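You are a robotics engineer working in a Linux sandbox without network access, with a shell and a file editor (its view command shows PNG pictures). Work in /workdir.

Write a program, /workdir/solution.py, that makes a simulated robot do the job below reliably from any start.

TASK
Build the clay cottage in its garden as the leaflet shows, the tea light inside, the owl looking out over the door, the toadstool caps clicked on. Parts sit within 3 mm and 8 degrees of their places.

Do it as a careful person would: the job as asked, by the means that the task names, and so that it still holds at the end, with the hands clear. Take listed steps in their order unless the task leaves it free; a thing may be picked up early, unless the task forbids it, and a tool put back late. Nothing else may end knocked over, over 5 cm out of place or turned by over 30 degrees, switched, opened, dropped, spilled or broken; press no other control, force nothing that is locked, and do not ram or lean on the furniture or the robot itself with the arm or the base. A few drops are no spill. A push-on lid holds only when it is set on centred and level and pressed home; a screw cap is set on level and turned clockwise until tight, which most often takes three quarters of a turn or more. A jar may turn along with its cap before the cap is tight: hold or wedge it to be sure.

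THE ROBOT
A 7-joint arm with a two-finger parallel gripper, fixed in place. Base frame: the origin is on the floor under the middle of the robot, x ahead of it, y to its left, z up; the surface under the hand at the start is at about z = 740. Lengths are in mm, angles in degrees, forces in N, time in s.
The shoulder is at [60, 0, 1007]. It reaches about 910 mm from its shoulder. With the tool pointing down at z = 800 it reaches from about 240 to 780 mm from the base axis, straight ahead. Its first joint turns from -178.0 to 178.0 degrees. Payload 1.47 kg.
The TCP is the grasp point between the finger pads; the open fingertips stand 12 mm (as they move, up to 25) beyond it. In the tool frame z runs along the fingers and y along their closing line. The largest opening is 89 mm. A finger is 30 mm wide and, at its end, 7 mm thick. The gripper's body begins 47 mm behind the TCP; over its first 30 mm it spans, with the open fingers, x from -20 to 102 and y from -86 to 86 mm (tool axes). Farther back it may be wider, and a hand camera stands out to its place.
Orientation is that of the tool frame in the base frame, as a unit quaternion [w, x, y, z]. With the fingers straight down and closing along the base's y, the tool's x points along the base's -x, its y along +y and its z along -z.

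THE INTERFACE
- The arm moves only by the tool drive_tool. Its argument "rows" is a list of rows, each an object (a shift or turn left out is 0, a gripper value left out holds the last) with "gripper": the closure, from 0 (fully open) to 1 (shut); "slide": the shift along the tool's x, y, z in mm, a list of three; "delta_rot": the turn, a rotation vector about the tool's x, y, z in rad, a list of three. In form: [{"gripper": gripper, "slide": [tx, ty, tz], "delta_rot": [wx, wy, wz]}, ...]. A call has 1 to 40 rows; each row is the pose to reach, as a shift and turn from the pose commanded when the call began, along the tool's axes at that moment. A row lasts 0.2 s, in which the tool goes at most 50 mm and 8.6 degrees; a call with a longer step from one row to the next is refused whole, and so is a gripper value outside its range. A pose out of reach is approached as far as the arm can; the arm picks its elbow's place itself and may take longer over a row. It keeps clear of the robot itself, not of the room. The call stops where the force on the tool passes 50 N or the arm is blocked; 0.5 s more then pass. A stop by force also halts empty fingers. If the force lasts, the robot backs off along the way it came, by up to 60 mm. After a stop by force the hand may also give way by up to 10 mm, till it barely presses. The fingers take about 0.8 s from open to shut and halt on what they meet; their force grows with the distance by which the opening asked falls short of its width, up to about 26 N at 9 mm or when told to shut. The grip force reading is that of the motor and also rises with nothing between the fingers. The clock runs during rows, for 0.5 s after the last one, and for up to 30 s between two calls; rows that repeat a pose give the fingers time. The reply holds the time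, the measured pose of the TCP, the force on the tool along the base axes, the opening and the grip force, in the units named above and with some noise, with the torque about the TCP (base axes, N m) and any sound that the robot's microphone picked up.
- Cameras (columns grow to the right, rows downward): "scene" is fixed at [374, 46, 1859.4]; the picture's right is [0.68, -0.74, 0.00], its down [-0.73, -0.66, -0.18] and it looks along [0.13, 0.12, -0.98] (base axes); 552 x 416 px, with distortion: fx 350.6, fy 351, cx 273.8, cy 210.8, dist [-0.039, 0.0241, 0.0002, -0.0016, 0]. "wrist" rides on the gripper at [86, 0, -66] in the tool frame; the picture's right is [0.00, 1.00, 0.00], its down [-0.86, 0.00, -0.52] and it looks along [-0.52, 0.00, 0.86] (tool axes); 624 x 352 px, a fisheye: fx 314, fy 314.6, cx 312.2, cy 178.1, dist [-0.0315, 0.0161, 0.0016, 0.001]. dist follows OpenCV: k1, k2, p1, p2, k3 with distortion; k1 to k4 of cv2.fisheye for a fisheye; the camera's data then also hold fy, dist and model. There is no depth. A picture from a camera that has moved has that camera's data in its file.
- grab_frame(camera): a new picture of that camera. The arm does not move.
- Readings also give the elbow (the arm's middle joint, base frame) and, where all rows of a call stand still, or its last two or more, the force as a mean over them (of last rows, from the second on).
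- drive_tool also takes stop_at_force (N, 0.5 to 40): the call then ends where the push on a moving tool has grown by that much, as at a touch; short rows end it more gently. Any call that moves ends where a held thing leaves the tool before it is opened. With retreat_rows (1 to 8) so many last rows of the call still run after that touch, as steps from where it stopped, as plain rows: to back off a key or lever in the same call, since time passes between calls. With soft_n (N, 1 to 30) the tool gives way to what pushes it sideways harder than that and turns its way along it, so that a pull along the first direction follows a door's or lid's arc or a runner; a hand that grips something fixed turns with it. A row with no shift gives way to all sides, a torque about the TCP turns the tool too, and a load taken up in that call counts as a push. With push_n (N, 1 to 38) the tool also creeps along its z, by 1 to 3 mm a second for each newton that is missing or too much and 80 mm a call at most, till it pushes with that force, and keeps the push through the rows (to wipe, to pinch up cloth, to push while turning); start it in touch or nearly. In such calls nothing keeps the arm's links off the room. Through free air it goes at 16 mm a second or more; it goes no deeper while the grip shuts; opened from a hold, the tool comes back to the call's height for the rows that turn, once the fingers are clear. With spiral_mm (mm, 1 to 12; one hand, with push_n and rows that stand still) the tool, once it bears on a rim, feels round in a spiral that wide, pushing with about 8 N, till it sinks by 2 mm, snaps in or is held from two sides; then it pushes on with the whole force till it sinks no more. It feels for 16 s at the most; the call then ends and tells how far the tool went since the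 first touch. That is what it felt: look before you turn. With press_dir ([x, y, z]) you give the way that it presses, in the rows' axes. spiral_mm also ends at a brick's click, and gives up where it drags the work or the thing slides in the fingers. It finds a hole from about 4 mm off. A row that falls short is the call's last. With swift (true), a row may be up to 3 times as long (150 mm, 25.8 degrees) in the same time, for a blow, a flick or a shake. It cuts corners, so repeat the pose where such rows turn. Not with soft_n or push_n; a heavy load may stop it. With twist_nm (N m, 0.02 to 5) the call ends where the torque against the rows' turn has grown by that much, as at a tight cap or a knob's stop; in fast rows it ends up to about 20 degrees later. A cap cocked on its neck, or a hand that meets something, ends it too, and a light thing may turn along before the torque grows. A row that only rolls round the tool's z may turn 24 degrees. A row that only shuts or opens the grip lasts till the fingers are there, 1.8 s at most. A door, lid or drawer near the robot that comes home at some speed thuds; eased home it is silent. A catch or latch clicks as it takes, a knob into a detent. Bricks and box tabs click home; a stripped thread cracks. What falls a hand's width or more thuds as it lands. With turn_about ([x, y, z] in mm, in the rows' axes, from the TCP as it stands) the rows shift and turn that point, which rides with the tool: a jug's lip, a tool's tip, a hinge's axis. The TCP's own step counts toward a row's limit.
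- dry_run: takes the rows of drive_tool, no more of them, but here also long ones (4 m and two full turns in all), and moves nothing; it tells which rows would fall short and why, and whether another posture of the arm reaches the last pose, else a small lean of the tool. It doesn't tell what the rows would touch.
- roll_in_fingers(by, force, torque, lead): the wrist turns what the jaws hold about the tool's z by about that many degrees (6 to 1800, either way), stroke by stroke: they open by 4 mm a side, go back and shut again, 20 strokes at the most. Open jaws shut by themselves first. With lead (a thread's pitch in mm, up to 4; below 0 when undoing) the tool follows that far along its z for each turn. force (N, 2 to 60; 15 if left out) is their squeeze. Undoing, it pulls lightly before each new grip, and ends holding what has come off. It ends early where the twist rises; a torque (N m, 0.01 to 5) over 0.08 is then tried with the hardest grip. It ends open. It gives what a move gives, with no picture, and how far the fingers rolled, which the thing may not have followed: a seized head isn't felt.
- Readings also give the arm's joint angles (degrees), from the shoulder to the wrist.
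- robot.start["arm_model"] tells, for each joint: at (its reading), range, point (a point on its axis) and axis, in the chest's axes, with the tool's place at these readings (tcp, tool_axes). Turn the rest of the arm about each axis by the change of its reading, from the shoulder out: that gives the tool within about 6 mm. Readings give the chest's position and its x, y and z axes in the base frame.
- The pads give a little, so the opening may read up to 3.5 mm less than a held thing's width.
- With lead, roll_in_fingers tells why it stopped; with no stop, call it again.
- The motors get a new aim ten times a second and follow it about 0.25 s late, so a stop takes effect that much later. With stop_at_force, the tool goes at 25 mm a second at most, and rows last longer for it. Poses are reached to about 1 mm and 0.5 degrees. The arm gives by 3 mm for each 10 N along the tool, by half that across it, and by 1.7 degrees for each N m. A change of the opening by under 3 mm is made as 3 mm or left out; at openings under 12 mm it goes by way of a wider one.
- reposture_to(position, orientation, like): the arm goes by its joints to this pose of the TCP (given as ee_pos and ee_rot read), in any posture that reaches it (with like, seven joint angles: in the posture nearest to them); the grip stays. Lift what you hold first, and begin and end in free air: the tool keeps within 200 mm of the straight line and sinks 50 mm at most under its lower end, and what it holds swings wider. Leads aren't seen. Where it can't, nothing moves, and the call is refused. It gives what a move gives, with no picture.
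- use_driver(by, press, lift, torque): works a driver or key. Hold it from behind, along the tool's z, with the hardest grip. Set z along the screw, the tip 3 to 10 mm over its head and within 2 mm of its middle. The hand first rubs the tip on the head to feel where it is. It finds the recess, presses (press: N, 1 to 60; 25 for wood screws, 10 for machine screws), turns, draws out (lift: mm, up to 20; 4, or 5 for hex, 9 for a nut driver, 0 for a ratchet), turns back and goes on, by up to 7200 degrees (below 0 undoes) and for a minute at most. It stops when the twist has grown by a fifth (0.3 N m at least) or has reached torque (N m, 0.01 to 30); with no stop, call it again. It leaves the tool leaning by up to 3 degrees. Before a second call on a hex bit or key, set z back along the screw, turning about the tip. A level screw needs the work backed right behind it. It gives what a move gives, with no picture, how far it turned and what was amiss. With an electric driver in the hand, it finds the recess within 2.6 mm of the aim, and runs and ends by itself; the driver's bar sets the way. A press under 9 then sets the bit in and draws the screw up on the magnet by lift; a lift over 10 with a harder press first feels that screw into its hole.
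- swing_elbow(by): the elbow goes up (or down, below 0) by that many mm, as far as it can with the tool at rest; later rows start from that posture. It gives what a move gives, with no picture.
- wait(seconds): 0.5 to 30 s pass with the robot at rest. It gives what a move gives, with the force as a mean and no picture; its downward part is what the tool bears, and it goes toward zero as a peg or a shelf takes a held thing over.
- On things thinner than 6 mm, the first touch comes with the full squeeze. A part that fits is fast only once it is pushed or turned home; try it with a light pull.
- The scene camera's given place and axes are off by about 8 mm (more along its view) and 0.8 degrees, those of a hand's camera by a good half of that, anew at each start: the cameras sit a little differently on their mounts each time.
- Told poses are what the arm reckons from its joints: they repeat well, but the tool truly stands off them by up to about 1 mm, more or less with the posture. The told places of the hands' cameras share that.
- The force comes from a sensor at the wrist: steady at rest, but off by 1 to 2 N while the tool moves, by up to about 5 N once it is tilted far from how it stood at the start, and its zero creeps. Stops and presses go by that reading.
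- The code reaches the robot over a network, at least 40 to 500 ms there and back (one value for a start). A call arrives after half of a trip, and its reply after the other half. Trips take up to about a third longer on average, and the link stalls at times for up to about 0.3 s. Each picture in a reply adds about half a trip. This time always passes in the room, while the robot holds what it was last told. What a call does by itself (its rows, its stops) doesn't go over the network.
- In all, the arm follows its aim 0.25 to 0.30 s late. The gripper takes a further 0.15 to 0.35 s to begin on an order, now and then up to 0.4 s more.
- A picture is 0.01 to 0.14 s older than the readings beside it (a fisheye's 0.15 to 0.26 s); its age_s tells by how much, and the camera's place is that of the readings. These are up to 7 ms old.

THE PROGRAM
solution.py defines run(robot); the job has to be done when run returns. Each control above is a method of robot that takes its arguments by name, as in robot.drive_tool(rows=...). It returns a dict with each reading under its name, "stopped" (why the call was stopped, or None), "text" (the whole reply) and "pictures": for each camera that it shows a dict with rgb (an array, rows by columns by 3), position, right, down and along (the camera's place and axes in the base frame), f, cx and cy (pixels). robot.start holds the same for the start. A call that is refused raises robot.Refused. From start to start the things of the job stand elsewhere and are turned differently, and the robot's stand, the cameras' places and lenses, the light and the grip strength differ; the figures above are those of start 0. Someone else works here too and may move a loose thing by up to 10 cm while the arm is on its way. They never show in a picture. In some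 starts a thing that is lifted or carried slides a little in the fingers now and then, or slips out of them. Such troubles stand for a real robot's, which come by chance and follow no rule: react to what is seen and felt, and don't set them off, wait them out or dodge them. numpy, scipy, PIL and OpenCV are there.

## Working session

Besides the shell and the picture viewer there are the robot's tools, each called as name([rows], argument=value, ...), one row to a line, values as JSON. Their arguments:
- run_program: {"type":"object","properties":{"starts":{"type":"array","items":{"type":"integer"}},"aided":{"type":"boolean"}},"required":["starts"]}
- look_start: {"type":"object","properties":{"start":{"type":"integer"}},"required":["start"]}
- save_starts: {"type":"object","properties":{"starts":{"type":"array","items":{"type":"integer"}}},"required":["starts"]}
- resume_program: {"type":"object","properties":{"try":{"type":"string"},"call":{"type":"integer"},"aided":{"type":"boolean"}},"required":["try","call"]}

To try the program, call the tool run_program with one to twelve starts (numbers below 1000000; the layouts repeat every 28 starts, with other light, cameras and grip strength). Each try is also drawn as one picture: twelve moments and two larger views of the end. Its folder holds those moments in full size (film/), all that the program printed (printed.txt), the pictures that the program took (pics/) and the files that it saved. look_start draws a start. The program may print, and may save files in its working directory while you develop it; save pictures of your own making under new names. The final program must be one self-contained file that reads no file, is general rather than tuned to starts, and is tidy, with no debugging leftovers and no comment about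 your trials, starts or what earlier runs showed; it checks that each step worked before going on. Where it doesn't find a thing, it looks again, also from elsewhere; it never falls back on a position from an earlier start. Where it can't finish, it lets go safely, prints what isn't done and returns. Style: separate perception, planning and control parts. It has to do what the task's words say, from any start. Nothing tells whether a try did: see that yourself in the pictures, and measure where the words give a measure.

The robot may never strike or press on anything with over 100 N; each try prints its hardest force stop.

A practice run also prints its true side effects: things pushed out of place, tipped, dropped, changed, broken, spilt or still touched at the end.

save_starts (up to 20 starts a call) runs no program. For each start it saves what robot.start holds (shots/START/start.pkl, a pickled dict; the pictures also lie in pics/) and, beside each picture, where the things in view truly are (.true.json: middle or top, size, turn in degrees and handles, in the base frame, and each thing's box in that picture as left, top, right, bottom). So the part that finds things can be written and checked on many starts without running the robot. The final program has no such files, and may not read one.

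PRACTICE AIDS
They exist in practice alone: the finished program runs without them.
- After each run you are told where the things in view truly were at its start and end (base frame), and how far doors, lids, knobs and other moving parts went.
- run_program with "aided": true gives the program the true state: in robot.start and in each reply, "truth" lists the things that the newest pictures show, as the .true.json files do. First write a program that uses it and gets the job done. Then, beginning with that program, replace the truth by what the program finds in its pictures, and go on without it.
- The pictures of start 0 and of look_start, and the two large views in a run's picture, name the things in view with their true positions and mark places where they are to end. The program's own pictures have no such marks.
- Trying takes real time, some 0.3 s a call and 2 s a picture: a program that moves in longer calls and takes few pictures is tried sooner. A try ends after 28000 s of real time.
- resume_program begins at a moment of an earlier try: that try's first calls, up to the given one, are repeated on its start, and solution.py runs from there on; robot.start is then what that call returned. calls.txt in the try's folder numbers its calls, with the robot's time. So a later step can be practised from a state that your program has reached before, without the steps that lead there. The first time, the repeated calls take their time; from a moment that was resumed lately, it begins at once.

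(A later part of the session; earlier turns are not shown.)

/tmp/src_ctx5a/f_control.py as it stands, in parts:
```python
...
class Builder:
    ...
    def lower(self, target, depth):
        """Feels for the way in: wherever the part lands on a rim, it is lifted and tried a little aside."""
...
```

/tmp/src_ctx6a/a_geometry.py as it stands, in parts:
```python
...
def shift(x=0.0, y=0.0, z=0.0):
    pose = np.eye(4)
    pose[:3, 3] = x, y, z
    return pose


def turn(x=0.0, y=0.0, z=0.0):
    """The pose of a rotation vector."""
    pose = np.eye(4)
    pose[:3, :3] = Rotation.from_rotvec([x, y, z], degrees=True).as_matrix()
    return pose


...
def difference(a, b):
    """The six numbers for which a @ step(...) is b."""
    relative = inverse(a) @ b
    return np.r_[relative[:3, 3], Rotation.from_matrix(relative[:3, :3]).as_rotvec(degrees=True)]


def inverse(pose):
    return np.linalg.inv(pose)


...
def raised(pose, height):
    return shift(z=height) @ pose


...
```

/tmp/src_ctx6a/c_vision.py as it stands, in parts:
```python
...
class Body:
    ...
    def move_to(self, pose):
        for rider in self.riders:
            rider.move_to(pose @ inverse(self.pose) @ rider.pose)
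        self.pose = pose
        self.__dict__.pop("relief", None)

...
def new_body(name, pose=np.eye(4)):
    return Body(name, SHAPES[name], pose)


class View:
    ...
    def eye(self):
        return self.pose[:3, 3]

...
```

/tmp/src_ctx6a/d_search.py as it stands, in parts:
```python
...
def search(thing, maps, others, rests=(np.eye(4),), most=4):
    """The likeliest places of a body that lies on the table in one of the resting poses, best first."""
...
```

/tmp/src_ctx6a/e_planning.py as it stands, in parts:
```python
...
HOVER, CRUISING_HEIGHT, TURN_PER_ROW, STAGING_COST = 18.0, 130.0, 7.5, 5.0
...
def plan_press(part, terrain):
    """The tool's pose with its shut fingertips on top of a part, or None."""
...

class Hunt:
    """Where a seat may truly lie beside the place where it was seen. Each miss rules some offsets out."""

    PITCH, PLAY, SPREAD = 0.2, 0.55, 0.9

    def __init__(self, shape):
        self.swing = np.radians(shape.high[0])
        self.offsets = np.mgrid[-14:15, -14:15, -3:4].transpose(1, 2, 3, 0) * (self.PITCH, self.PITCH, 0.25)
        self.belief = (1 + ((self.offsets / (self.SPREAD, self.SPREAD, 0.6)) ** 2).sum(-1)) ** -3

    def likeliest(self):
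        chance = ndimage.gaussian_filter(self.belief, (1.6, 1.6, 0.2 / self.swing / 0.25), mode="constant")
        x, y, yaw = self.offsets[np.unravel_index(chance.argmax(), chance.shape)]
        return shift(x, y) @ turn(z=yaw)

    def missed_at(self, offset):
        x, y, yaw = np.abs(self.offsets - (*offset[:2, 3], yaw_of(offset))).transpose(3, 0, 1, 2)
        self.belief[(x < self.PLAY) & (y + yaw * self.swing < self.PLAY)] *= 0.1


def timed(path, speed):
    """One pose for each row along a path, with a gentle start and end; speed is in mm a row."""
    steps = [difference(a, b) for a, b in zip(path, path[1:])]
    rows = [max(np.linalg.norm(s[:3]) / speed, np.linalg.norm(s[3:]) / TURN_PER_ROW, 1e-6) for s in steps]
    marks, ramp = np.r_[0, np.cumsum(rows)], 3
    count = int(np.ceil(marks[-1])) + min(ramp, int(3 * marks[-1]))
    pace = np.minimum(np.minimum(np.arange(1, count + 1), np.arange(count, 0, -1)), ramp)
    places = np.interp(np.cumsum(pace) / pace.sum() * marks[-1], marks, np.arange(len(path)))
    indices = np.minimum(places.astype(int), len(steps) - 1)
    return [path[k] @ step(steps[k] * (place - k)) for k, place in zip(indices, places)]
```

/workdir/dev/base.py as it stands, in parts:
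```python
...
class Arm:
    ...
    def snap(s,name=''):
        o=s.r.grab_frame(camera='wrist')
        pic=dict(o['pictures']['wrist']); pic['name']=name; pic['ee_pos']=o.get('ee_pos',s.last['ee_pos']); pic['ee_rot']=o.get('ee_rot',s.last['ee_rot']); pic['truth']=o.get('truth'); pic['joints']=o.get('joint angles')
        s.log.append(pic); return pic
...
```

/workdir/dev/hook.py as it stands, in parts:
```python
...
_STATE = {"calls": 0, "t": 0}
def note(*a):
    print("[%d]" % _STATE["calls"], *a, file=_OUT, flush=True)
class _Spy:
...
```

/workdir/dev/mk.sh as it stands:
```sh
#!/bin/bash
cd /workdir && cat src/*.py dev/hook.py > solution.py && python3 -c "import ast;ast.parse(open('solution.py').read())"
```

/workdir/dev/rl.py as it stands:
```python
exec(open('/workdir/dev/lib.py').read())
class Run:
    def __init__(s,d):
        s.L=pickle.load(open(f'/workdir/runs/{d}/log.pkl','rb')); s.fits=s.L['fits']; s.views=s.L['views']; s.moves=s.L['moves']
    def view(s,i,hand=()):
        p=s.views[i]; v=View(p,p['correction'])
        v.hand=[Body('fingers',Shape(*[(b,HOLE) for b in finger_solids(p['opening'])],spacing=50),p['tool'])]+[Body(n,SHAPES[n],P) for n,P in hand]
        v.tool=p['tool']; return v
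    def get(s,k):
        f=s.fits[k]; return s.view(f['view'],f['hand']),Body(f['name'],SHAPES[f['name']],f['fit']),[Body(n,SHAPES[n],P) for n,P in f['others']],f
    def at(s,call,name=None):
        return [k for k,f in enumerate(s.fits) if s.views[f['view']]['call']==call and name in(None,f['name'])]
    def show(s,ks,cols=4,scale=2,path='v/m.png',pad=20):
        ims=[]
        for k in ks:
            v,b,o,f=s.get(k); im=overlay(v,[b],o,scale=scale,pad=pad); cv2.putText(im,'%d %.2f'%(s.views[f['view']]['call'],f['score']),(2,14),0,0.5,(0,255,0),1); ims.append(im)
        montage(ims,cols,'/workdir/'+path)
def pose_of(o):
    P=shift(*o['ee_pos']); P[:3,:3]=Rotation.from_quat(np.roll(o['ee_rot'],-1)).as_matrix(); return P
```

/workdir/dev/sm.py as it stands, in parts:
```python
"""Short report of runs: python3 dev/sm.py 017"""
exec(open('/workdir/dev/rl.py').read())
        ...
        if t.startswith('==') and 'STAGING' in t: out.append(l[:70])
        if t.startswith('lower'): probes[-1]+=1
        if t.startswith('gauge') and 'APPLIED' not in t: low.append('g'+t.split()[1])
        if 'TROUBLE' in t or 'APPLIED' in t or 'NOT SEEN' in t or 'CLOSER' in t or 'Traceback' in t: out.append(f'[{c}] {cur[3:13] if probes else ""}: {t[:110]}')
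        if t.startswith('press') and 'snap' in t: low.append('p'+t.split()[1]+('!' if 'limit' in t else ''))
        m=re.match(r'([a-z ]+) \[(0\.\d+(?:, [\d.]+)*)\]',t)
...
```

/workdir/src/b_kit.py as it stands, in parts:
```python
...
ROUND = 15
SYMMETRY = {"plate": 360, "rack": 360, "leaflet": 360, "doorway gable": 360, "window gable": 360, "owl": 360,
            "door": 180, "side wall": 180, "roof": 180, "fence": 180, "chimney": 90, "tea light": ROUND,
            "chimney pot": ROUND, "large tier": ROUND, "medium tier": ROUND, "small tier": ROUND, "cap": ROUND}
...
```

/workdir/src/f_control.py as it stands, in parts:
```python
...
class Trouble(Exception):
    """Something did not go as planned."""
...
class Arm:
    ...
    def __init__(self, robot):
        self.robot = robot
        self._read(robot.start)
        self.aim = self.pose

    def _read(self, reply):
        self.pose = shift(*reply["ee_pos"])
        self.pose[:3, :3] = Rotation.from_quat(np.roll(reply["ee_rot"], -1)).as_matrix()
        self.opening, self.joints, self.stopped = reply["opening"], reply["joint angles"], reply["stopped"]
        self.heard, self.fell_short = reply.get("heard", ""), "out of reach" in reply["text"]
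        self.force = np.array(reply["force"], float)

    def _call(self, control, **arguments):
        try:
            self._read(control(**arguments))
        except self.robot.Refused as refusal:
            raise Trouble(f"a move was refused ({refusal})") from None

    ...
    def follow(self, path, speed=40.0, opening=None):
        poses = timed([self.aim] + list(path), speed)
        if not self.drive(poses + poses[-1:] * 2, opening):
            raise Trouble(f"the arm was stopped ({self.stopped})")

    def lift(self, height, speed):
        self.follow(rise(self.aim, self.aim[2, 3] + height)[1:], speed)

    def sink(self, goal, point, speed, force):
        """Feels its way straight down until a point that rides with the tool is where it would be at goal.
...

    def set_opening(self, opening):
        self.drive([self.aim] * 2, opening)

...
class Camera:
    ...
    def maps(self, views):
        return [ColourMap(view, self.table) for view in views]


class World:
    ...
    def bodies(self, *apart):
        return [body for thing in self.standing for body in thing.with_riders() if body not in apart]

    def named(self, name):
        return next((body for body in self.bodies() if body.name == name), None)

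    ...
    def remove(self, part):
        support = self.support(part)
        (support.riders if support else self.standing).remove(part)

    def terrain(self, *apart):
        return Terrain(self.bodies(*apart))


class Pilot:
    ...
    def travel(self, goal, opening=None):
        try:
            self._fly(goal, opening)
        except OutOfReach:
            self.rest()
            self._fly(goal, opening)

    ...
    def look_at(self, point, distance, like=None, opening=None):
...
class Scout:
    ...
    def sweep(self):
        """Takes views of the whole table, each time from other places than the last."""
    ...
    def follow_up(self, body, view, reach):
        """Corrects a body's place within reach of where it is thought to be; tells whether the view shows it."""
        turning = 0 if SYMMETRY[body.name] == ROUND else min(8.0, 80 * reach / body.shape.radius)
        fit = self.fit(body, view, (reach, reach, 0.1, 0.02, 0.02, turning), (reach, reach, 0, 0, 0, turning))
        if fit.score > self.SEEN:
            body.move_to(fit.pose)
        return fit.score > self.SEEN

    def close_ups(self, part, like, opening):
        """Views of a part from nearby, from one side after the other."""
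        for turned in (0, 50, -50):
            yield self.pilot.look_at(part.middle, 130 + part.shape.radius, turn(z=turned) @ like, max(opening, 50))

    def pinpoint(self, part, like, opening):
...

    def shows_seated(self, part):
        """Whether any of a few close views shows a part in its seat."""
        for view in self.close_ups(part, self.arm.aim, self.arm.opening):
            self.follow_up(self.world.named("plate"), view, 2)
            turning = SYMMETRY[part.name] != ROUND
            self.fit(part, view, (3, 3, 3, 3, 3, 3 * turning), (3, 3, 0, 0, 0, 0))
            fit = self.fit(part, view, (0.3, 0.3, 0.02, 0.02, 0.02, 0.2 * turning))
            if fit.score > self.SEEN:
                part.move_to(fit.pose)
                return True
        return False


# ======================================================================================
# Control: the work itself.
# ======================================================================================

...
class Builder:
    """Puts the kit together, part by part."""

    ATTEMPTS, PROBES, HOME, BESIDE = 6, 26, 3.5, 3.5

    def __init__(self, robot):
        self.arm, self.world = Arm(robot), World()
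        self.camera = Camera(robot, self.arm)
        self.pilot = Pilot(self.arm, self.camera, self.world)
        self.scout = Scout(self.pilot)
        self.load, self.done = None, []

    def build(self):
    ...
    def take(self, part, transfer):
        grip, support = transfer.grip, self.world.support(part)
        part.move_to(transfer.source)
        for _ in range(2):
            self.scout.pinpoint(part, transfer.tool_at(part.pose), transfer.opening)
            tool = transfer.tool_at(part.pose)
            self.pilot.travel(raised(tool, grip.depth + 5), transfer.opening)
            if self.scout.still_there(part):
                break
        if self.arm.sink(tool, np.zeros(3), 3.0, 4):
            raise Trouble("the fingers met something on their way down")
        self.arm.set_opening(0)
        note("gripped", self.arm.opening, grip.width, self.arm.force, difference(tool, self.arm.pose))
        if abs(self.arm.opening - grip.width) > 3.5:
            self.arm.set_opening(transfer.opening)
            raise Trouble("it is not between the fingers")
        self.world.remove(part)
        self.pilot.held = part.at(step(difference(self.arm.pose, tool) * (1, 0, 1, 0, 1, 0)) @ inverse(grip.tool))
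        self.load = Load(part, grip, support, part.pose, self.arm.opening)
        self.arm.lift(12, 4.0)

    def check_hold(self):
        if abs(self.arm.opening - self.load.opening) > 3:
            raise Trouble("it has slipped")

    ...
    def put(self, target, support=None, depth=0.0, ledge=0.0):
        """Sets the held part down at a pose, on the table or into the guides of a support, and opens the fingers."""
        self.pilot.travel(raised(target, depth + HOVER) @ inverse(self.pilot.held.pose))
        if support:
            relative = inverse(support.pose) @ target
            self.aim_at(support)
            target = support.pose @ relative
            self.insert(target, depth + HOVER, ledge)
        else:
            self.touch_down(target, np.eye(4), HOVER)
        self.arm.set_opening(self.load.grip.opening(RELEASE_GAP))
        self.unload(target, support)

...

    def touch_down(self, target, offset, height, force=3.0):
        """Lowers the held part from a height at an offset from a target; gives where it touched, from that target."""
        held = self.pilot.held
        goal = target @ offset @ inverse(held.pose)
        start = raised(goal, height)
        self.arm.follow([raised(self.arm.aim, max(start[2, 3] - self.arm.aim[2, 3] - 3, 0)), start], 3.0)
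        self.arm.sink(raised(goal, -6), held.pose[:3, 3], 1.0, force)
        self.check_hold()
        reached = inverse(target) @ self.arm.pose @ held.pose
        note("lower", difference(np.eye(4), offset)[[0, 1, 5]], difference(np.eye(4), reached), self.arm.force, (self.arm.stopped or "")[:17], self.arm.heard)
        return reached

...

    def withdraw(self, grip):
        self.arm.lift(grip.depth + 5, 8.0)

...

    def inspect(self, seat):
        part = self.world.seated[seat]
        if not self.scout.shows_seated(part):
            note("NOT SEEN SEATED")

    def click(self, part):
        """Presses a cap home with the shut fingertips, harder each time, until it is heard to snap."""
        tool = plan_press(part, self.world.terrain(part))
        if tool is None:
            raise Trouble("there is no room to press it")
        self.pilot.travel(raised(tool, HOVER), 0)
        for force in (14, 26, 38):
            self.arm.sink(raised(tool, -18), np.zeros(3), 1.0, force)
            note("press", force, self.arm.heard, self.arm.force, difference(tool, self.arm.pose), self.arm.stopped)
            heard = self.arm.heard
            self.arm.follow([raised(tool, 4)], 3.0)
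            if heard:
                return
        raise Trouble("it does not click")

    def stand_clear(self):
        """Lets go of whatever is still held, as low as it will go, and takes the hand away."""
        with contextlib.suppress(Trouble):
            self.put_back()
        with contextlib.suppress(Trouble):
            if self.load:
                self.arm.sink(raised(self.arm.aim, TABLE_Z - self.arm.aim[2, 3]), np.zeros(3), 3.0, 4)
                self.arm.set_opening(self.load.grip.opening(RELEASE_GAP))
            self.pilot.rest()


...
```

View /workdir/v/m.png

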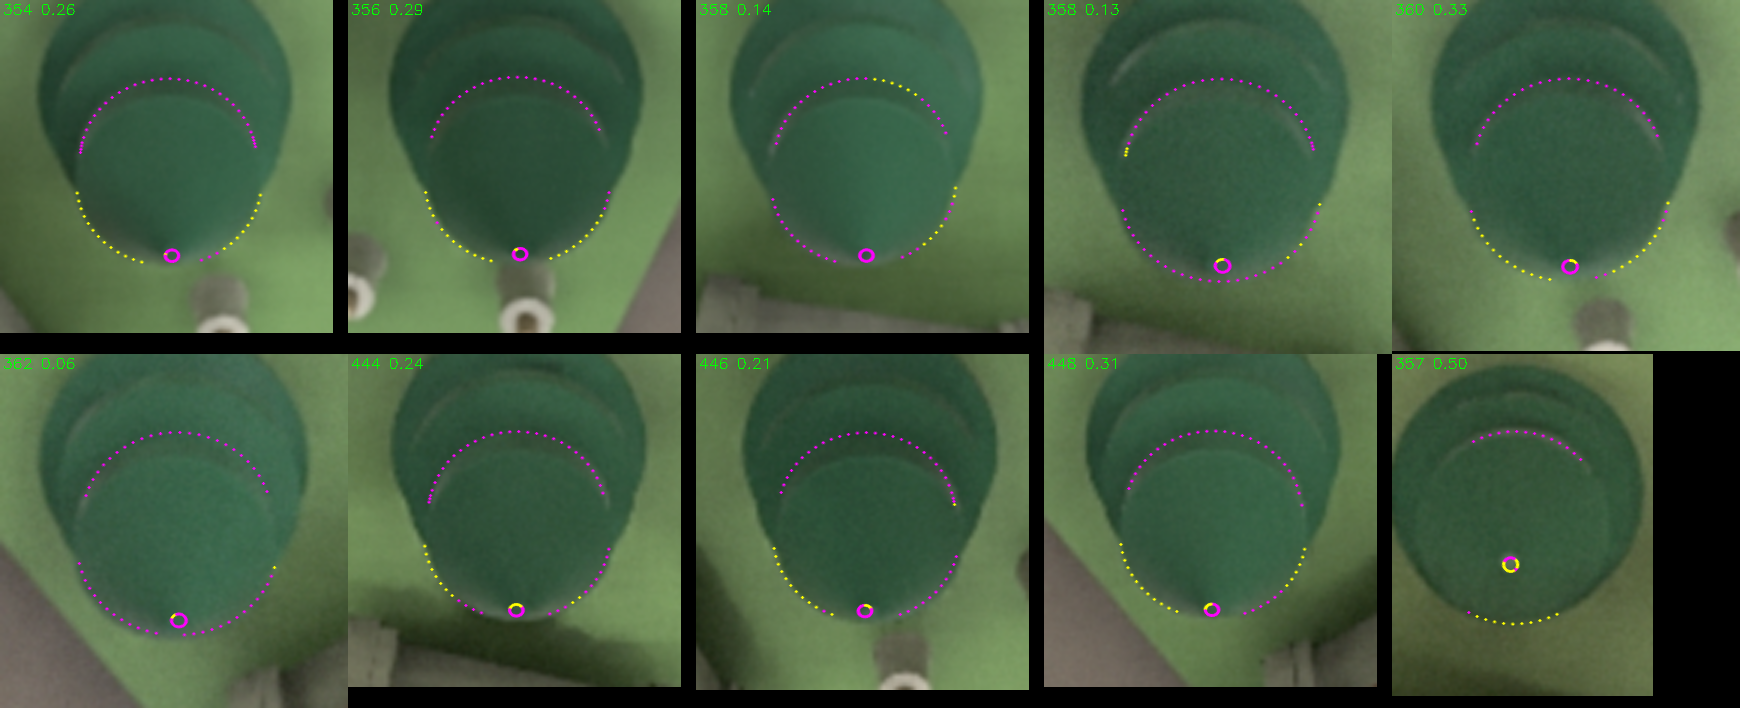

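```bash
cd /workdir && for s in 137 130 135 136 131; do echo $s; grep -E '==|lower' runs/019_start$s/notes.txt | awk '/==/{n=$0;c=0} /lower/{c++; if(c==1){f=$0} if(c==5) print substr(n,1,40), substr(f,1,90)}'; done
cat > solution.py <<'E'
import numpy as np
from scipy.spatial.transform import Rotation
def run(robot):
    s=robot.start; R=Rotation.from_quat(np.roll(s['ee_rot'],-1)).as_matrix(); p0=np.array(s['ee_pos'])
    down=(R.T@[0,0,-1]).tolist()
    o=robot.drive_tool(rows=[{}]*3,push_n=10,spiral_mm=2,press_dir=down)
    print(np.round(np.array(o['ee_pos'])-p0,2),o['time_s']-s['time_s'],o['force'],o['stopped'],o['text'][-330:])
E
```

```text
137
[80] == doorway gable 0.4 w 9 lean 0 tip [96] lower [0. 0. 0.] [ 0.5   0.21 10.4  -0.01 -0.22  0.17] [0.3 0.6 0.1] stopped in row 2
130
[103] == window gable 0.2 w 9 lean 0 tip [118] lower [0. 0. 0.] [-0.11  0.38 10.19 -0.05  0.13  0.11] [ 0.4 -0.3 -0.3] stopped in r
[413] == fence 3.3 w 57.2 lean 16 tip 0  [429] lower [0. 0. 0.] [-0.2  -0.13  9.7  -0.08  0.07  0.1 ] [0.  0.  0.1] stopped in row 
135
[325] == small tier 1.1 w 32 lean 0 tip  [341] lower [0. 0. 0.] [ 0.05  0.39  8.07 -0.12  0.01 -0.06] [-0.9 -0.2  0.2] stopped in r
[434] == fence 1.3 w 57.2 lean 0 tip 0   [451] lower [0. 0. 0.] [-0.75  0.63  8.61 -0.16 -0.18  0.1 ] [-0.5 -0.4 -0.4] stopped in r
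136
[123] == side wall 0.6 w 9 lean 3 tip 0  [144] lower [0. 0. 0.] [-0.39 -0.84 81.39  0.16 -0.1   0.11] [-0.5  0.8  0.5] stopped in r
131
[58] == door 1.3 w 13 lean 0 tip 0  [1.3 [75] lower [0. 0. 0.] [ 0.05  0.13  9.43  0.15 -0.06  0.23] [ 0.3  0.1 -0.7] stopped in ro
[396] == fence 1.3 w 57.2 lean 0 tip 0   [412] lower [0. 0. 0.] [ 0.31  0.39  8.79  0.   -0.01 -0.24] [ 0.6  0.1 -0.8] stopped in r
```

resume_program(try="019_start138", call=116)

```text
start 138: the program ran to its end; ended at 343 s after 1 calls; force stops 0; side effects: ct back gable is still touched; picture: runs/020_start138/film.png
truly, at the start (base frame, mm): garden plate middle [486.0, 188.0, 780.0], turned 42.0 degrees; electric tea light middle [510.0, -14.0, 758.0], turned 76.0 degrees; cottage door middle [325.0, 398.0, 773.0], turned -70.0 degrees; doorway gable middle [474.0, 452.0, 802.0], turned -70.0 degrees; cottage side wall middle [373.0, 415.0, 782.0], turned -70.0 degrees; window gable middle [522.0, 469.0, 802.0], turned -70.0 degrees; cottage side wall middle [422.0, 433.0, 782.0], turned -70.0 degrees; cottage roof middle [750.0, 68.0, 783.0], turned -111.0 degrees; chimney middle [546.0, 40.0, 759.0], turned -18.0 degrees; chimney pot middle [544.0, -78.0, 748.0], turned 149.0 degrees; little owl middle [704.0, -240.0, 759.0], turned -61.0 degrees; large fir tier middle [198.0, 376.0, 750.0], turned -69.0 degrees; medium fir tier middle [287.0, 530.0, 750.0], turned 97.0 degrees; small fir tier middle [258.0, 262.0, 757.0], turned 93.0 degrees; picket fence middle [701.0, -157.0, 759.0], turned 2.0 degrees; picket fence middle [809.0, -13.0, 759.0], turned 48.0 degrees
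truly, at the end (base frame, mm): garden plate middle [486.0, 188.0, 780.0], turned 42.0 degrees; electric tea light middle [439.0, 178.0, 762.0], turned 90.0 degrees; cottage door middle [467.0, 147.0, 771.0], turned -138.0 degrees; doorway gable middle [465.0, 149.0, 800.0], turned 42.0 degrees; cottage side wall middle [373.0, 415.0, 782.0], turned -70.0 degrees; window gable middle [413.0, 208.0, 800.0], turned -138.0 degrees; cottage side wall middle [422.0, 433.0, 782.0], turned -70.0 degrees; cottage roof middle [750.0, 68.0, 783.0], turned -111.0 degrees; chimney middle [546.0, 40.0, 759.0], turned -18.0 degrees; chimney pot middle [544.0, -78.0, 748.0], turned 149.0 degrees; little owl middle [704.0, -240.0, 759.0], turned -61.0 degrees; large fir tier middle [198.0, 376.0, 750.0], turned -69.0 degrees; medium fir tier middle [287.0, 530.0, 750.0], turned 97.0 degrees; small fir tier middle [258.0, 262.0, 757.0], turned 93.0 degrees; picket fence middle [701.0, -157.0, 759.0], turned 2.0 degrees; picket fence middle [809.0, -13.0, 759.0], turned 48.0 degrees
[-0.3 -0.3 -9.6] 3.400000000000034 [0.6, 0.2, 0.0] stopped in row 3: it sank and bears again, or is held from two sides; the commanded pose is now the measured one 0]
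joints allow a turn about the tool's z of: [180.0, -160.0]
the tool went since the first touch: [-0.3, -0.2, -9.4]
chest position: [-0.0, 0.0, 1007.0]
chest axes: [[1.0, 0.0, 0.0], [0.0, 1.0, 0.0], [0.0, 0.0, 1.0]]
stopped in row 3: it sank and bears again, or is held from two sides; the commanded pose is now the measured one
```

```bash
cd /workdir && cat solution.py
```

```text
import numpy as np
from scipy.spatial.transform import Rotation
def run(robot):
    s=robot.start; R=Rotation.from_quat(np.roll(s['ee_rot'],-1)).as_matrix(); p0=np.array(s['ee_pos'])
    down=(R.T@[0,0,-1]).tolist()
    o=robot.drive_tool(rows=[{}]*3,push_n=10,spiral_mm=2,press_dir=down)
    print(np.round(np.array(o['ee_pos'])-p0,2),o['time_s']-s['time_s'],o['force'],o['stopped'],o['text'][-330:])
```

resume_program(try="019_start137", call=96)

```text
start 137: the program ran to its end; ended at 248 s after 1 calls; force stops 0; side effects: ct front gable is still touched; picture: runs/021_start137/film.png
truly, at the start (base frame, mm): garden plate middle [352.0, 489.0, 780.0], turned 34.0 degrees; electric tea light middle [525.0, 128.0, 758.0], turned -3.0 degrees; cottage door middle [138.0, 542.0, 773.0], turned -45.0 degrees; doorway gable middle [250.0, 654.0, 802.0], turned -45.0 degrees; cottage side wall middle [175.0, 578.0, 782.0], turned -45.0 degrees; window gable middle [287.0, 691.0, 802.0], turned -45.0 degrees; cottage side wall middle [212.0, 615.0, 782.0], turned -45.0 degrees; cottage roof middle [615.0, 380.0, 783.0], turned -118.0 degrees; chimney middle [688.0, 231.0, 759.0], turned 14.0 degrees; chimney pot middle [205.0, 398.0, 748.0], turned -51.0 degrees; little owl middle [609.0, 100.0, 759.0], turned -96.0 degrees; large fir tier middle [83.0,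 700.0, 750.0], turned -46.0 degrees; medium fir tier middle [19.0, 606.0, 750.0], turned -8.0 degrees; small fir tier middle [320.0, 738.0, 757.0], turned 152.0 degrees; picket fence middle [723.0, 167.0, 759.0], turned 144.0 degrees; picket fence middle [426.0, 338.0, 759.0], turned -86.0 degrees
truly, at the end (base frame, mm): garden plate middle [352.0, 489.0, 780.0], turned 34.0 degrees; electric tea light middle [305.0, 486.0, 762.0], turned 63.0 degrees; cottage door middle [328.0, 451.0, 771.0], turned -147.0 degrees; doorway gable middle [327.0, 453.0, 800.0], turned 33.0 degrees; cottage side wall middle [175.0, 578.0, 782.0], turned -45.0 degrees; window gable middle [287.0, 691.0, 802.0], turned -45.0 degrees; cottage side wall middle [212.0, 615.0, 782.0], turned -45.0 degrees; cottage roof middle [615.0, 380.0, 783.0], turned -118.0 degrees; chimney pot middle [205.0, 398.0, 748.0], turned -51.0 degrees; large fir tier middle [83.0, 700.0, 750.0], turned -46.0 degrees; medium fir tier middle [19.0, 606.0, 750.0], turned -8.0 degrees; small fir tier middle [320.0, 738.0, 757.0], turned 152.0 degrees; picket fence middle [426.0, 338.0, 759.0], turned -86.0 degrees; toadstool cap middle [536.0, 298.0, 749.0], turned 25.0 degrees; toadstool cap middle [500.0, 230.0, 749.0], turned -90.0 degrees; slab holder middle [212.0, 615.0, 747.0], turned -45.0 degrees
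[  0.5  -2.  -10.4] 15.699999999999989 [0.2, 0.7, 0.4] stopped in row 3: it sank and bears again, or is held from two sides; the commanded pose is now the measured one .0]
joints allow a turn about the tool's z of: [160.0, -240.0]
the tool went since the first touch: [0.6, -2.0, -10.2]
chest position: [0.1, 0.0, 1006.9]
chest axes: [[1.0, 0.0, 0.0], [0.0, 1.0, 0.0], [0.0, 0.0, 1.0]]
stopped in row 3: it sank and bears again, or is held from two sides; the commanded pose is now the measured one
```

resume_program(try="019_start136", call=144)

```text
start 136: the program ran to its end; ended at 345 s after 1 calls; force stops 0; side effects: ct side is still touched; picture: runs/022_start136/film.png
truly, at the start (base frame, mm): garden plate middle [507.0, 415.0, 780.0], turned -55.0 degrees; electric tea light middle [482.0, 115.0, 758.0], turned -65.0 degrees; cottage door middle [233.0, 421.0, 773.0], turned -31.0 degrees; doorway gable middle [314.0, 557.0, 802.0], turned -31.0 degrees; cottage side wall middle [260.0, 465.0, 782.0], turned -31.0 degrees; window gable middle [340.0, 602.0, 802.0], turned -31.0 degrees; cottage side wall middle [286.0, 510.0, 782.0], turned -31.0 degrees; cottage roof middle [722.0, 228.0, 783.0], turned 140.0 degrees; chimney middle [423.0, 213.0, 759.0], turned -135.0 degrees; chimney pot middle [336.0, 252.0, 748.0], turned -138.0 degrees; little owl middle [512.0, 165.0, 759.0], turned -146.0 degrees; large fir tier middle [145.0, 601.0, 750.0], turned 46.0 degrees; medium fir tier middle [360.0, 681.0, 750.0], turned -112.0 degrees; small fir tier middle [257.0, 665.0, 757.0], turned -8.0 degrees; picket fence middle [746.0, 10.0, 759.0], turned 66.0 degrees; picket fence middle [868.0, 122.0, 759.0], turned 115.0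 degrees
truly, at the end (base frame, mm): garden plate middle [507.0, 415.0, 780.0], turned -55.0 degrees; electric tea light middle [503.0, 465.0, 762.0], turned -30.0 degrees; cottage door middle [468.0, 440.0, 771.0], turned -55.0 degrees; doorway gable middle [471.0, 441.0, 800.0], turned -55.0 degrees; cottage side wall middle [480.0, 496.0, 781.0], turned -145.0 degrees; window gable middle [535.0, 486.0, 800.0], turned 124.0 degrees; cottage side wall middle [286.0, 510.0, 782.0], turned -31.0 degrees; cottage roof middle [722.0, 228.0, 783.0], turned 140.0 degrees; chimney middle [423.0, 213.0, 759.0], turned -135.0 degrees; chimney pot middle [336.0, 252.0, 748.0], turned -138.0 degrees; little owl middle [512.0, 165.0, 759.0], turned -146.0 degrees; large fir tier middle [145.0, 601.0, 750.0], turned 46.0 degrees; medium fir tier middle [360.0, 681.0, 750.0], turned -112.0 degrees; small fir tier middle [257.0, 665.0, 757.0], turned -8.0 degrees; picket fence middle [746.0, 10.0, 759.0], turned 66.0 degrees; picket fence middle [868.0, 122.0, 759.0], turned 115.0 degrees
[ -0.2  -1.  -79.9] 8.400000000000034 [-0.8, 0.5, 0.2] None ning: 8.7
grasp_force: 28.4
joint angles: [50.5, 40.5, -0.1, 84.1, -2.5, 51.5, 16.8]
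elbow: [206.1, 177.9, 1196.0]
joints allow a turn about the tool's z of: [180.0, -210.0]
the tool went since the first touch: [0.1, -1.0, -79.6]
chest position: [-0.0, -0.1, 1007.1]
chest axes: [[1.0, 0.0, 0.0], [0.0, 1.0, 0.0], [0.0, 0.0, 1.0]]
```

resume_program(try="019_start130", call=429)

```text
start 130: the program ran to its end; ended at 1074 s after 1 calls; force stops 0; side effects: ct fence is still touched; picture: runs/023_start130/film.png
truly, at the start (base frame, mm): garden plate middle [443.0, 474.0, 780.0], turned 46.0 degrees; electric tea light middle [480.0, 189.0, 758.0], turned -166.0 degrees; cottage door middle [192.0, 461.0, 773.0], turned -45.0 degrees; doorway gable middle [303.0, 573.0, 802.0], turned -45.0 degrees; cottage side wall middle [228.0, 497.0, 782.0], turned -45.0 degrees; window gable middle [340.0, 610.0, 802.0], turned -45.0 degrees; cottage side wall middle [265.0, 534.0, 782.0], turned -45.0 degrees; cottage roof middle [680.0, 272.0, 783.0], turned 89.0 degrees; chimney middle [462.0, 277.0, 759.0], turned -114.0 degrees; chimney pot middle [562.0, 197.0, 748.0], turned 97.0 degrees; little owl middle [624.0, 109.0, 759.0], turned -148.0 degrees; large fir tier middle [57.0, 657.0, 750.0], turned 2.0 degrees; medium fir tier middle [188.0, 580.0, 750.0], turned 45.0 degrees; small fir tier middle [306.0, 719.0, 757.0], turned 18.0 degrees; picket fence middle [770.0, -30.0, 759.0], turned 18.0 degrees; picket fence middle [559.0, 333.0, 759.0], turned 90.0 degrees
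truly, at the end (base frame, mm): garden plate middle [443.0, 474.0, 780.0], turned 46.0 degrees; cottage door middle [426.0, 432.0, 771.0], turned -134.0 degrees; doorway gable middle [425.0, 434.0, 800.0], turned 46.0 degrees; window gable middle [368.0, 488.0, 800.0], turned -134.0 degrees; cottage roof middle [396.0, 461.0, 841.0], turned -134.0 degrees; chimney middle [370.0, 487.0, 894.0], turned -133.0 degrees; chimney pot middle [370.0, 487.0, 913.0], turned 143.0 degrees; little owl middle [422.0, 437.0, 894.0], turned 46.0 degrees; large fir tier middle [462.0, 556.0, 780.0], turned -52.0 degrees; medium fir tier middle [461.0, 556.0, 800.0], turned 28.0 degrees; small fir tier middle [462.0, 556.0, 827.0], turned 14.0 degrees; picket fence middle [770.0, -30.0, 759.0], turned 18.0 degrees; picket fence middle [456.0, 382.0, 764.0], turned 46.0 degrees; toadstool cap middle [495.0, 497.0, 781.0], turned 81.0 degrees; toadstool cap middle [519.0, 534.0, 781.0], turned -132.0 degrees; slab holder middle [264.0, 534.0, 747.0], turned -45.0 degrees
[ 0.  -0.5 -9.1] 3.1000000000001364 [0.3, 0.3, 0.1] stopped in row 3: it sank and bears again, or is held from two sides; the commanded pose is now the measured one 1]
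joints allow a turn about the tool's z of: [120.0, -290.0]
the tool went since the first touch: [-0.2, -0.5, -9.3]
chest position: [-0.1, 0.1, 1006.9]
chest axes: [[1.0, 0.0, 0.0], [0.0, 1.0, 0.0], [0.0, 0.0, 1.0]]
stopped in row 3: it sank and bears again, or is held from two sides; the commanded pose is now the measured one
```

resume_program(try="019_start135", call=341)

```text
start 135: the program ran to its end; ended at 797 s after 1 calls; force stops 0; side effects: ct fir small is still touched; picture: runs/024_start135/film.png
truly, at the start (base frame, mm): garden plate middle [435.0, 104.0, 780.0], turned 177.0 degrees; electric tea light middle [637.0, 26.0, 758.0], turned -120.0 degrees; cottage door middle [373.0, 315.0, 773.0], turned -100.0 degrees; doorway gable middle [529.0, 289.0, 802.0], turned -100.0 degrees; cottage side wall middle [424.0, 306.0, 782.0], turned -100.0 degrees; window gable middle [581.0, 280.0, 802.0], turned -100.0 degrees; cottage side wall middle [476.0, 298.0, 782.0], turned -100.0 degrees; cottage roof middle [644.0, -292.0, 783.0], turned -133.0 degrees; chimney middle [396.0, -51.0, 759.0], turned 6.0 degrees; chimney pot middle [510.0, -145.0, 748.0], turned -108.0 degrees; little owl middle [339.0, -49.0, 759.0], turned -125.0 degrees; large fir tier middle [405.0, 471.0, 750.0], turned 15.0 degrees; medium fir tier middle [654.0, 412.0, 750.0], turned 167.0 degrees; small fir tier middle [495.0, 494.0, 757.0], turned 122.0 degrees; picket fence middle [374.0, -260.0, 759.0], turned -78.0 degrees; picket fence middle [471.0, -290.0, 759.0], turned 15.0 degrees
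truly, at the end (base frame, mm): garden plate middle [434.0, 103.0, 780.0], turned 178.0 degrees; window gable middle [473.0, 38.0, 800.0], turned -2.0 degrees; cottage roof middle [475.0, 78.0, 841.0], turned -2.0 degrees; chimney middle [474.0, 41.0, 894.0], turned -2.0 degrees; chimney pot middle [474.0, 42.0, 913.0], turned -70.0 degrees; little owl middle [476.0, 113.0, 894.0], turned 178.0 degrees; large fir tier middle [360.0, 63.0, 780.0], turned 118.0 degrees; medium fir tier middle [360.0, 64.0, 800.0], turned -165.0 degrees; small fir tier middle [360.0, 64.0, 828.0], turned 134.0 degrees; picket fence middle [374.0, -260.0, 759.0], turned -78.0 degrees; picket fence middle [471.0, -290.0, 759.0], turned 15.0 degrees; toadstool cap middle [546.0, -419.0, 749.0], turned 159.0 degrees; toadstool cap middle [452.0, -80.0, 749.0], turned -27.0 degrees; slab holder middle [475.0, 298.0, 747.0], turned -100.0 degrees; cottage leaflet middle [813.0, 129.0, 873.0], turned -88.0 degrees
[ -1.3  -3.9 -14.8] 14.600000000000023 [-0.5, 0.2, 0.9] stopped in row 3: it sank and bears again, or is held from two sides; the commanded pose is now the measured one 8]
joints allow a turn about the tool's z of: [250.0, -130.0]
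the tool went since the first touch: [-1.4, -3.6, -7.2]
chest position: [-0.0, 0.1, 1007.0]
chest axes: [[1.0, 0.0, 0.0], [0.0, 1.0, 0.0], [0.0, 0.0, 1.0]]
stopped in row 3: it sank and bears again, or is held from two sides; the commanded pose is now the measured one
```

```bash
cd /workdir && sed -n '340,343p' runs/019_start135/calls.txt | cut -c1-160; python3 - <<'E'
exec(open('/workdir/dev/rl.py').read())
R=Run('019_start135')
for c,n,k,o in R.moves:
    if 339<=c<=343: print(c,n,o['time_s'],o['ee_pos'],o['force'],(o['stopped'] or '')[:30])
E
cat > solution.py <<'E'
import numpy as np
from scipy.spatial.transform import Rotation
def run(robot):
    s=robot.start; R=Rotation.from_quat(np.roll(s['ee_rot'],-1)).as_matrix(); p0=np.array(s['ee_pos'])
    down=(R.T@[0,0,-1]).tolist(); print(p0,s['time_s'])
    o=robot.drive_tool(rows=[{}]*8,push_n=10,press_dir=down)
    print(np.round(np.array(o['ee_pos'])-p0,2),o['time_s']-s['time_s'],o['force'],o['stopped'])
E
```

```text
340 776.8 s drive_tool
341 782.1 s drive_tool
342 784.1 s drive_tool
343 786.4 s drive_tool
340 drive_tool 776.8 [360.4, 65.3, 863.9] [0.1, -0.1, 0.3] 
341 drive_tool 782.1 [360.6, 65.7, 844.5] [-0.9, -0.2, 0.2] stopped in row 24: the force o
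342 drive_tool 784.1 [360.4, 65.8, 848.6] [-0.1, 0.2, 0.2] 
343 drive_tool 786.4 [360.2, 65.8, 844.6] [-0.4, -0.1, 0.3] stopped in row 9: the force on
```

resume_program(try="019_start135", call=341)

```text
start 135: the program ran to its end; ended at 784 s after 1 calls; force stops 0; side effects: ct fir small is still touched; picture: runs/025_start135/film.png
truly, at the start (base frame, mm): garden plate middle [435.0, 104.0, 780.0], turned 177.0 degrees; electric tea light middle [637.0, 26.0, 758.0], turned -120.0 degrees; cottage door middle [373.0, 315.0, 773.0], turned -100.0 degrees; doorway gable middle [529.0, 289.0, 802.0], turned -100.0 degrees; cottage side wall middle [424.0, 306.0, 782.0], turned -100.0 degrees; window gable middle [581.0, 280.0, 802.0], turned -100.0 degrees; cottage side wall middle [476.0, 298.0, 782.0], turned -100.0 degrees; cottage roof middle [644.0, -292.0, 783.0], turned -133.0 degrees; chimney middle [396.0, -51.0, 759.0], turned 6.0 degrees; chimney pot middle [510.0, -145.0, 748.0], turned -108.0 degrees; little owl middle [339.0, -49.0, 759.0], turned -125.0 degrees; large fir tier middle [405.0, 471.0, 750.0], turned 15.0 degrees; medium fir tier middle [654.0, 412.0, 750.0], turned 167.0 degrees; small fir tier middle [495.0, 494.0, 757.0], turned 122.0 degrees; picket fence middle [374.0, -260.0, 759.0], turned -78.0 degrees; picket fence middle [471.0, -290.0, 759.0], turned 15.0 degrees
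truly, at the end (base frame, mm): garden plate middle [435.0, 104.0, 780.0], turned 177.0 degrees; window gable middle [474.0, 39.0, 800.0], turned -3.0 degrees; cottage roof middle [475.0, 79.0, 841.0], turned -3.0 degrees; chimney middle [474.0, 42.0, 894.0], turned -2.0 degrees; chimney pot middle [475.0, 43.0, 913.0], turned -70.0 degrees; little owl middle [476.0, 114.0, 894.0], turned 177.0 degrees; large fir tier middle [360.0, 66.0, 780.0], turned 119.0 degrees; medium fir tier middle [361.0, 66.0, 800.0], turned -170.0 degrees; small fir tier middle [361.0, 66.0, 827.0], turned 132.0 degrees; picket fence middle [374.0, -260.0, 759.0], turned -78.0 degrees; picket fence middle [471.0, -290.0, 759.0], turned 15.0 degrees; toadstool cap middle [546.0, -419.0, 749.0], turned 159.0 degrees; toadstool cap middle [452.0, -80.0, 749.0], turned -27.0 degrees; slab holder middle [475.0, 298.0, 747.0], turned -100.0 degrees; cottage leaflet middle [813.0, 129.0, 873.0], turned -88.0 degrees
[360.7  65.7 844.2] 782.1
[ 0.3 -0.4 -7.6] 2.199999999999932 [-4.8, -0.9, 10.8] None
```

```bash
cd /workdir && python3 - <<'E'
import re
p='src/f_control.py'; s=open(p).read()
def rep(a,b):
    global s
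    assert s.count(a)==1,(s.count(a),a); s=s.replace(a,b)
def between(a,b,new):
    global s
    i=s.index(a); j=s.index(b,i); s=s[:i]+new+s[j:]
rep('''        self.robot = robot
        self._read(robot.start)
''','''        self.robot, self.sounds = robot, ""
        self._read(robot.start)
''')
rep('''        self.heard, self.fell_short = reply.get("heard", ""), "out of reach" in reply["text"]
        self.force = np.array(reply["force"], float)
''','''        self.fell_short = "out of reach" in reply["text"]
        self.sounds += reply.get("heard") or ""
        note(reply=reply)
''')
rep('''    def set_opening(self, opening):
''','''    def feel_round(self, width, force):
        """From a touch on a rim, circles under a downward push until the tool sinks."""
        down = self.pose[:3, :3].T @ (0, 0, -1)
        self._call(self.robot.drive_tool, rows=[{}] * 3, push_n=force, spiral_mm=width, press_dir=down.tolist())
        self.aim = self.pose

    def set_opening(self, opening):
''')
rep('''        for turned in (0, 50, -50):
            yield self.pilot.look_at(part.middle, 130 + part.shape.radius, turn(z=turned) @ like, max(opening, 50))
''','''        for turned, tilted in ((0, 0), (50, -20), (-50, -20)):
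            yield self.pilot.look_at(part.middle, 130 + part.shape.radius, turn(z=turned) @ like @ turn(y=tilted),
                                     max(opening, 50))
''')
between('''    def shows_seated(self, part):''','''

# ====''','''    def shows_seated(self, part):
        """Whether any of a few close views shows a part in its seat."""
        for view in self.close_ups(part, self.arm.aim, self.arm.opening):
            self.follow_up(self.world.named("plate"), view, 4)
            fit = self.fit(part, view, (0.3, 0.3, 0.02, 0.02, 0.02, 0.2 * (SYMMETRY[part.name] != ROUND)))
            if fit.score > self.SEEN:
                part.move_to(fit.pose)
                return True
        return False

    def shows_stray(self, name):
        """Whether the table shows one more of a kind of part than is known."""
        self.sweep()
        found = search(new_body(name), self.camera.maps(self.views), self.world.bodies())
        return any(sighting.score > self.SURE for sighting in found)
''')
rep("    ATTEMPTS, PROBES, HOME, BESIDE = 6, 26, 3.5, 3.5\n",'''    ATTEMPTS, WAYS_IN = 6, 6
    HOME, BESIDE, MOST_SLIDE, SPIRAL = 3.5, 3.5, 13.0, 2.5
    GENTLE, FIRM, PRESSES = 3.0, 9.0, (14, 26, 38)
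''')
rep('''        note("gripped", self.arm.opening, grip.width, self.arm.force, difference(tool, self.arm.pose))
''','''        note("gripped", self.arm.opening, grip.width, difference(tool, self.arm.pose))
''')
rep('''        self.arm.lift(12, 4.0)
''','''        self.arm.sounds = ""
        self.arm.lift(12, 4.0)
        self.check_hold()
''')
rep("            self.touch_down(target, np.eye(4), HOVER)\n","            self.touch_down(target, HOVER)\n")
between('''    def touch_down(self''','''    def withdraw''','''    def lower(self, target, force):
        """Lowers the held part towards a pose until it bears with a force; gives its height above that pose."""
        held = self.pilot.held
        self.arm.sink(raised(target, -6) @ inverse(held.pose), held.pose[:3, 3], 1.0, force)
        self.check_hold()
        note("lower", force, difference(target, self.arm.pose @ held.pose), self.arm.sounds)
        return (self.arm.pose @ held.pose - target)[2, 3]

    def touch_down(self, target, height):
        """Brings the held part to a height above a pose, and lowers it gently from there."""
        start = raised(target, height) @ inverse(self.pilot.held.pose)
        self.arm.follow([raised(self.arm.aim, max(start[2, 3] - self.arm.aim[2, 3] - 3, 0)), start], 3.0)
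        return self.lower(target, self.GENTLE)

    def settle(self, target, height, home):
        height = self.touch_down(target, height)
        return height if height < home else self.lower(target, self.FIRM)

    def insert(self, target, clear, ledge):
        """Brings the held part home in its guides; where it stays on a rim, it feels round for the way in.

        A part that has slid in the fingers stops short although it is home. So one that stops a little short is
        first set on the ledge beside the seat, which tells how low it hangs.
        """
        home, gauged = self.HOME, False
        height = self.settle(target, clear, home)
        for _ in range(self.WAYS_IN):
            if height < home:
                return
            if height < self.MOST_SLIDE and not gauged:
                clear, gauged = ledge + height + 4, True
                home += max(self.touch_down(target @ shift(y=self.BESIDE), clear) - ledge, 0)
                note("gauge", round(home - self.HOME, 1), "APPLIED" * bool(home - self.HOME > 2))
                height = self.settle(target, clear, home)
            else:
                self.arm.feel_round(self.SPIRAL, self.FIRM)
                note("spiral", difference(target, self.arm.pose @ self.pilot.held.pose), self.arm.stopped)
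                seat = shift(*(self.arm.pose @ self.pilot.held.pose - target)[:2, 3]) @ target
                rim, height = height, self.lower(seat, self.GENTLE)
                if height > rim - 3:
                    height = self.settle(target, rim + 6, home)
        if height > home:
            raise Trouble("it does not go in")

''')
between('''    def inspect(self, seat):''','''    def stand_clear''','''    def inspect(self, seat):
        """A part was felt to go home. If it can't be made out there, it must at least be nowhere else."""
        if not self.scout.shows_seated(self.world.seated[seat]):
            note("NOT SEEN SEATED")
            if self.scout.shows_stray(seat.name):
                self.world.remove(self.world.seated.pop(seat))
                raise Trouble("it has not stayed in its place")

    def click(self, part):
        """Presses a cap home with the shut fingertips, harder each time, until it is heard to snap."""
        tool = plan_press(part, self.world.terrain(part))
        if tool is None:
            raise Trouble("there is no room to press it")
        self.pilot.travel(raised(tool, HOVER), 0)
        for force in self.PRESSES:
            self.arm.sink(raised(tool, -18), np.zeros(3), 1.0, force)
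            note("press", force, self.arm.sounds, difference(tool, self.arm.pose), self.arm.stopped)
            self.arm.follow([raised(tool, 4)], 3.0)
            if "snap" in self.arm.sounds:
                return
        raise Trouble("it does not click")

''')
open(p,'w').write(s)
p='src/e_planning.py'; s=open(p).read()
between('class Hunt:','def timed','')
open(p,'w').write(s)
p='dev/hook.py'; s=open(p).read()
rep('''def note(*a):
    print("[%d]" % _STATE["calls"], *a, file=_OUT, flush=True)''','''def note(*a, reply=None):
    if reply is not None:
        if reply.get("heard"): note("heard", reply["heard"])
        return
    print("[%d]" % _STATE["calls"], *a, file=_OUT, flush=True)''')
open(p,'w').write(s)
p='dev/sm.py'; s=open(p).read()
rep("        if t.startswith('lower'): probes[-1]+=1\n","        if t.startswith('lower'): probes[-1]+=1\n        if t.startswith('spiral'): low.append(f'S{c}'+('' if 'sank' in t else '?'))\n        if t.startswith('heard') and 'snap' not in t: low.append(f'{c}:{t}')\n")
open(p,'w').write(s)
E
dev/mk.sh; grep -c . solution.py; python3 - <<'E'
exec(open('/workdir/dev/rl.py').read())
R=Run('019_start135'); print({repr(o.get('heard')) for c,n,k,o in R.moves})
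E
```

```text
1505
{'None', "'snap'"}
```

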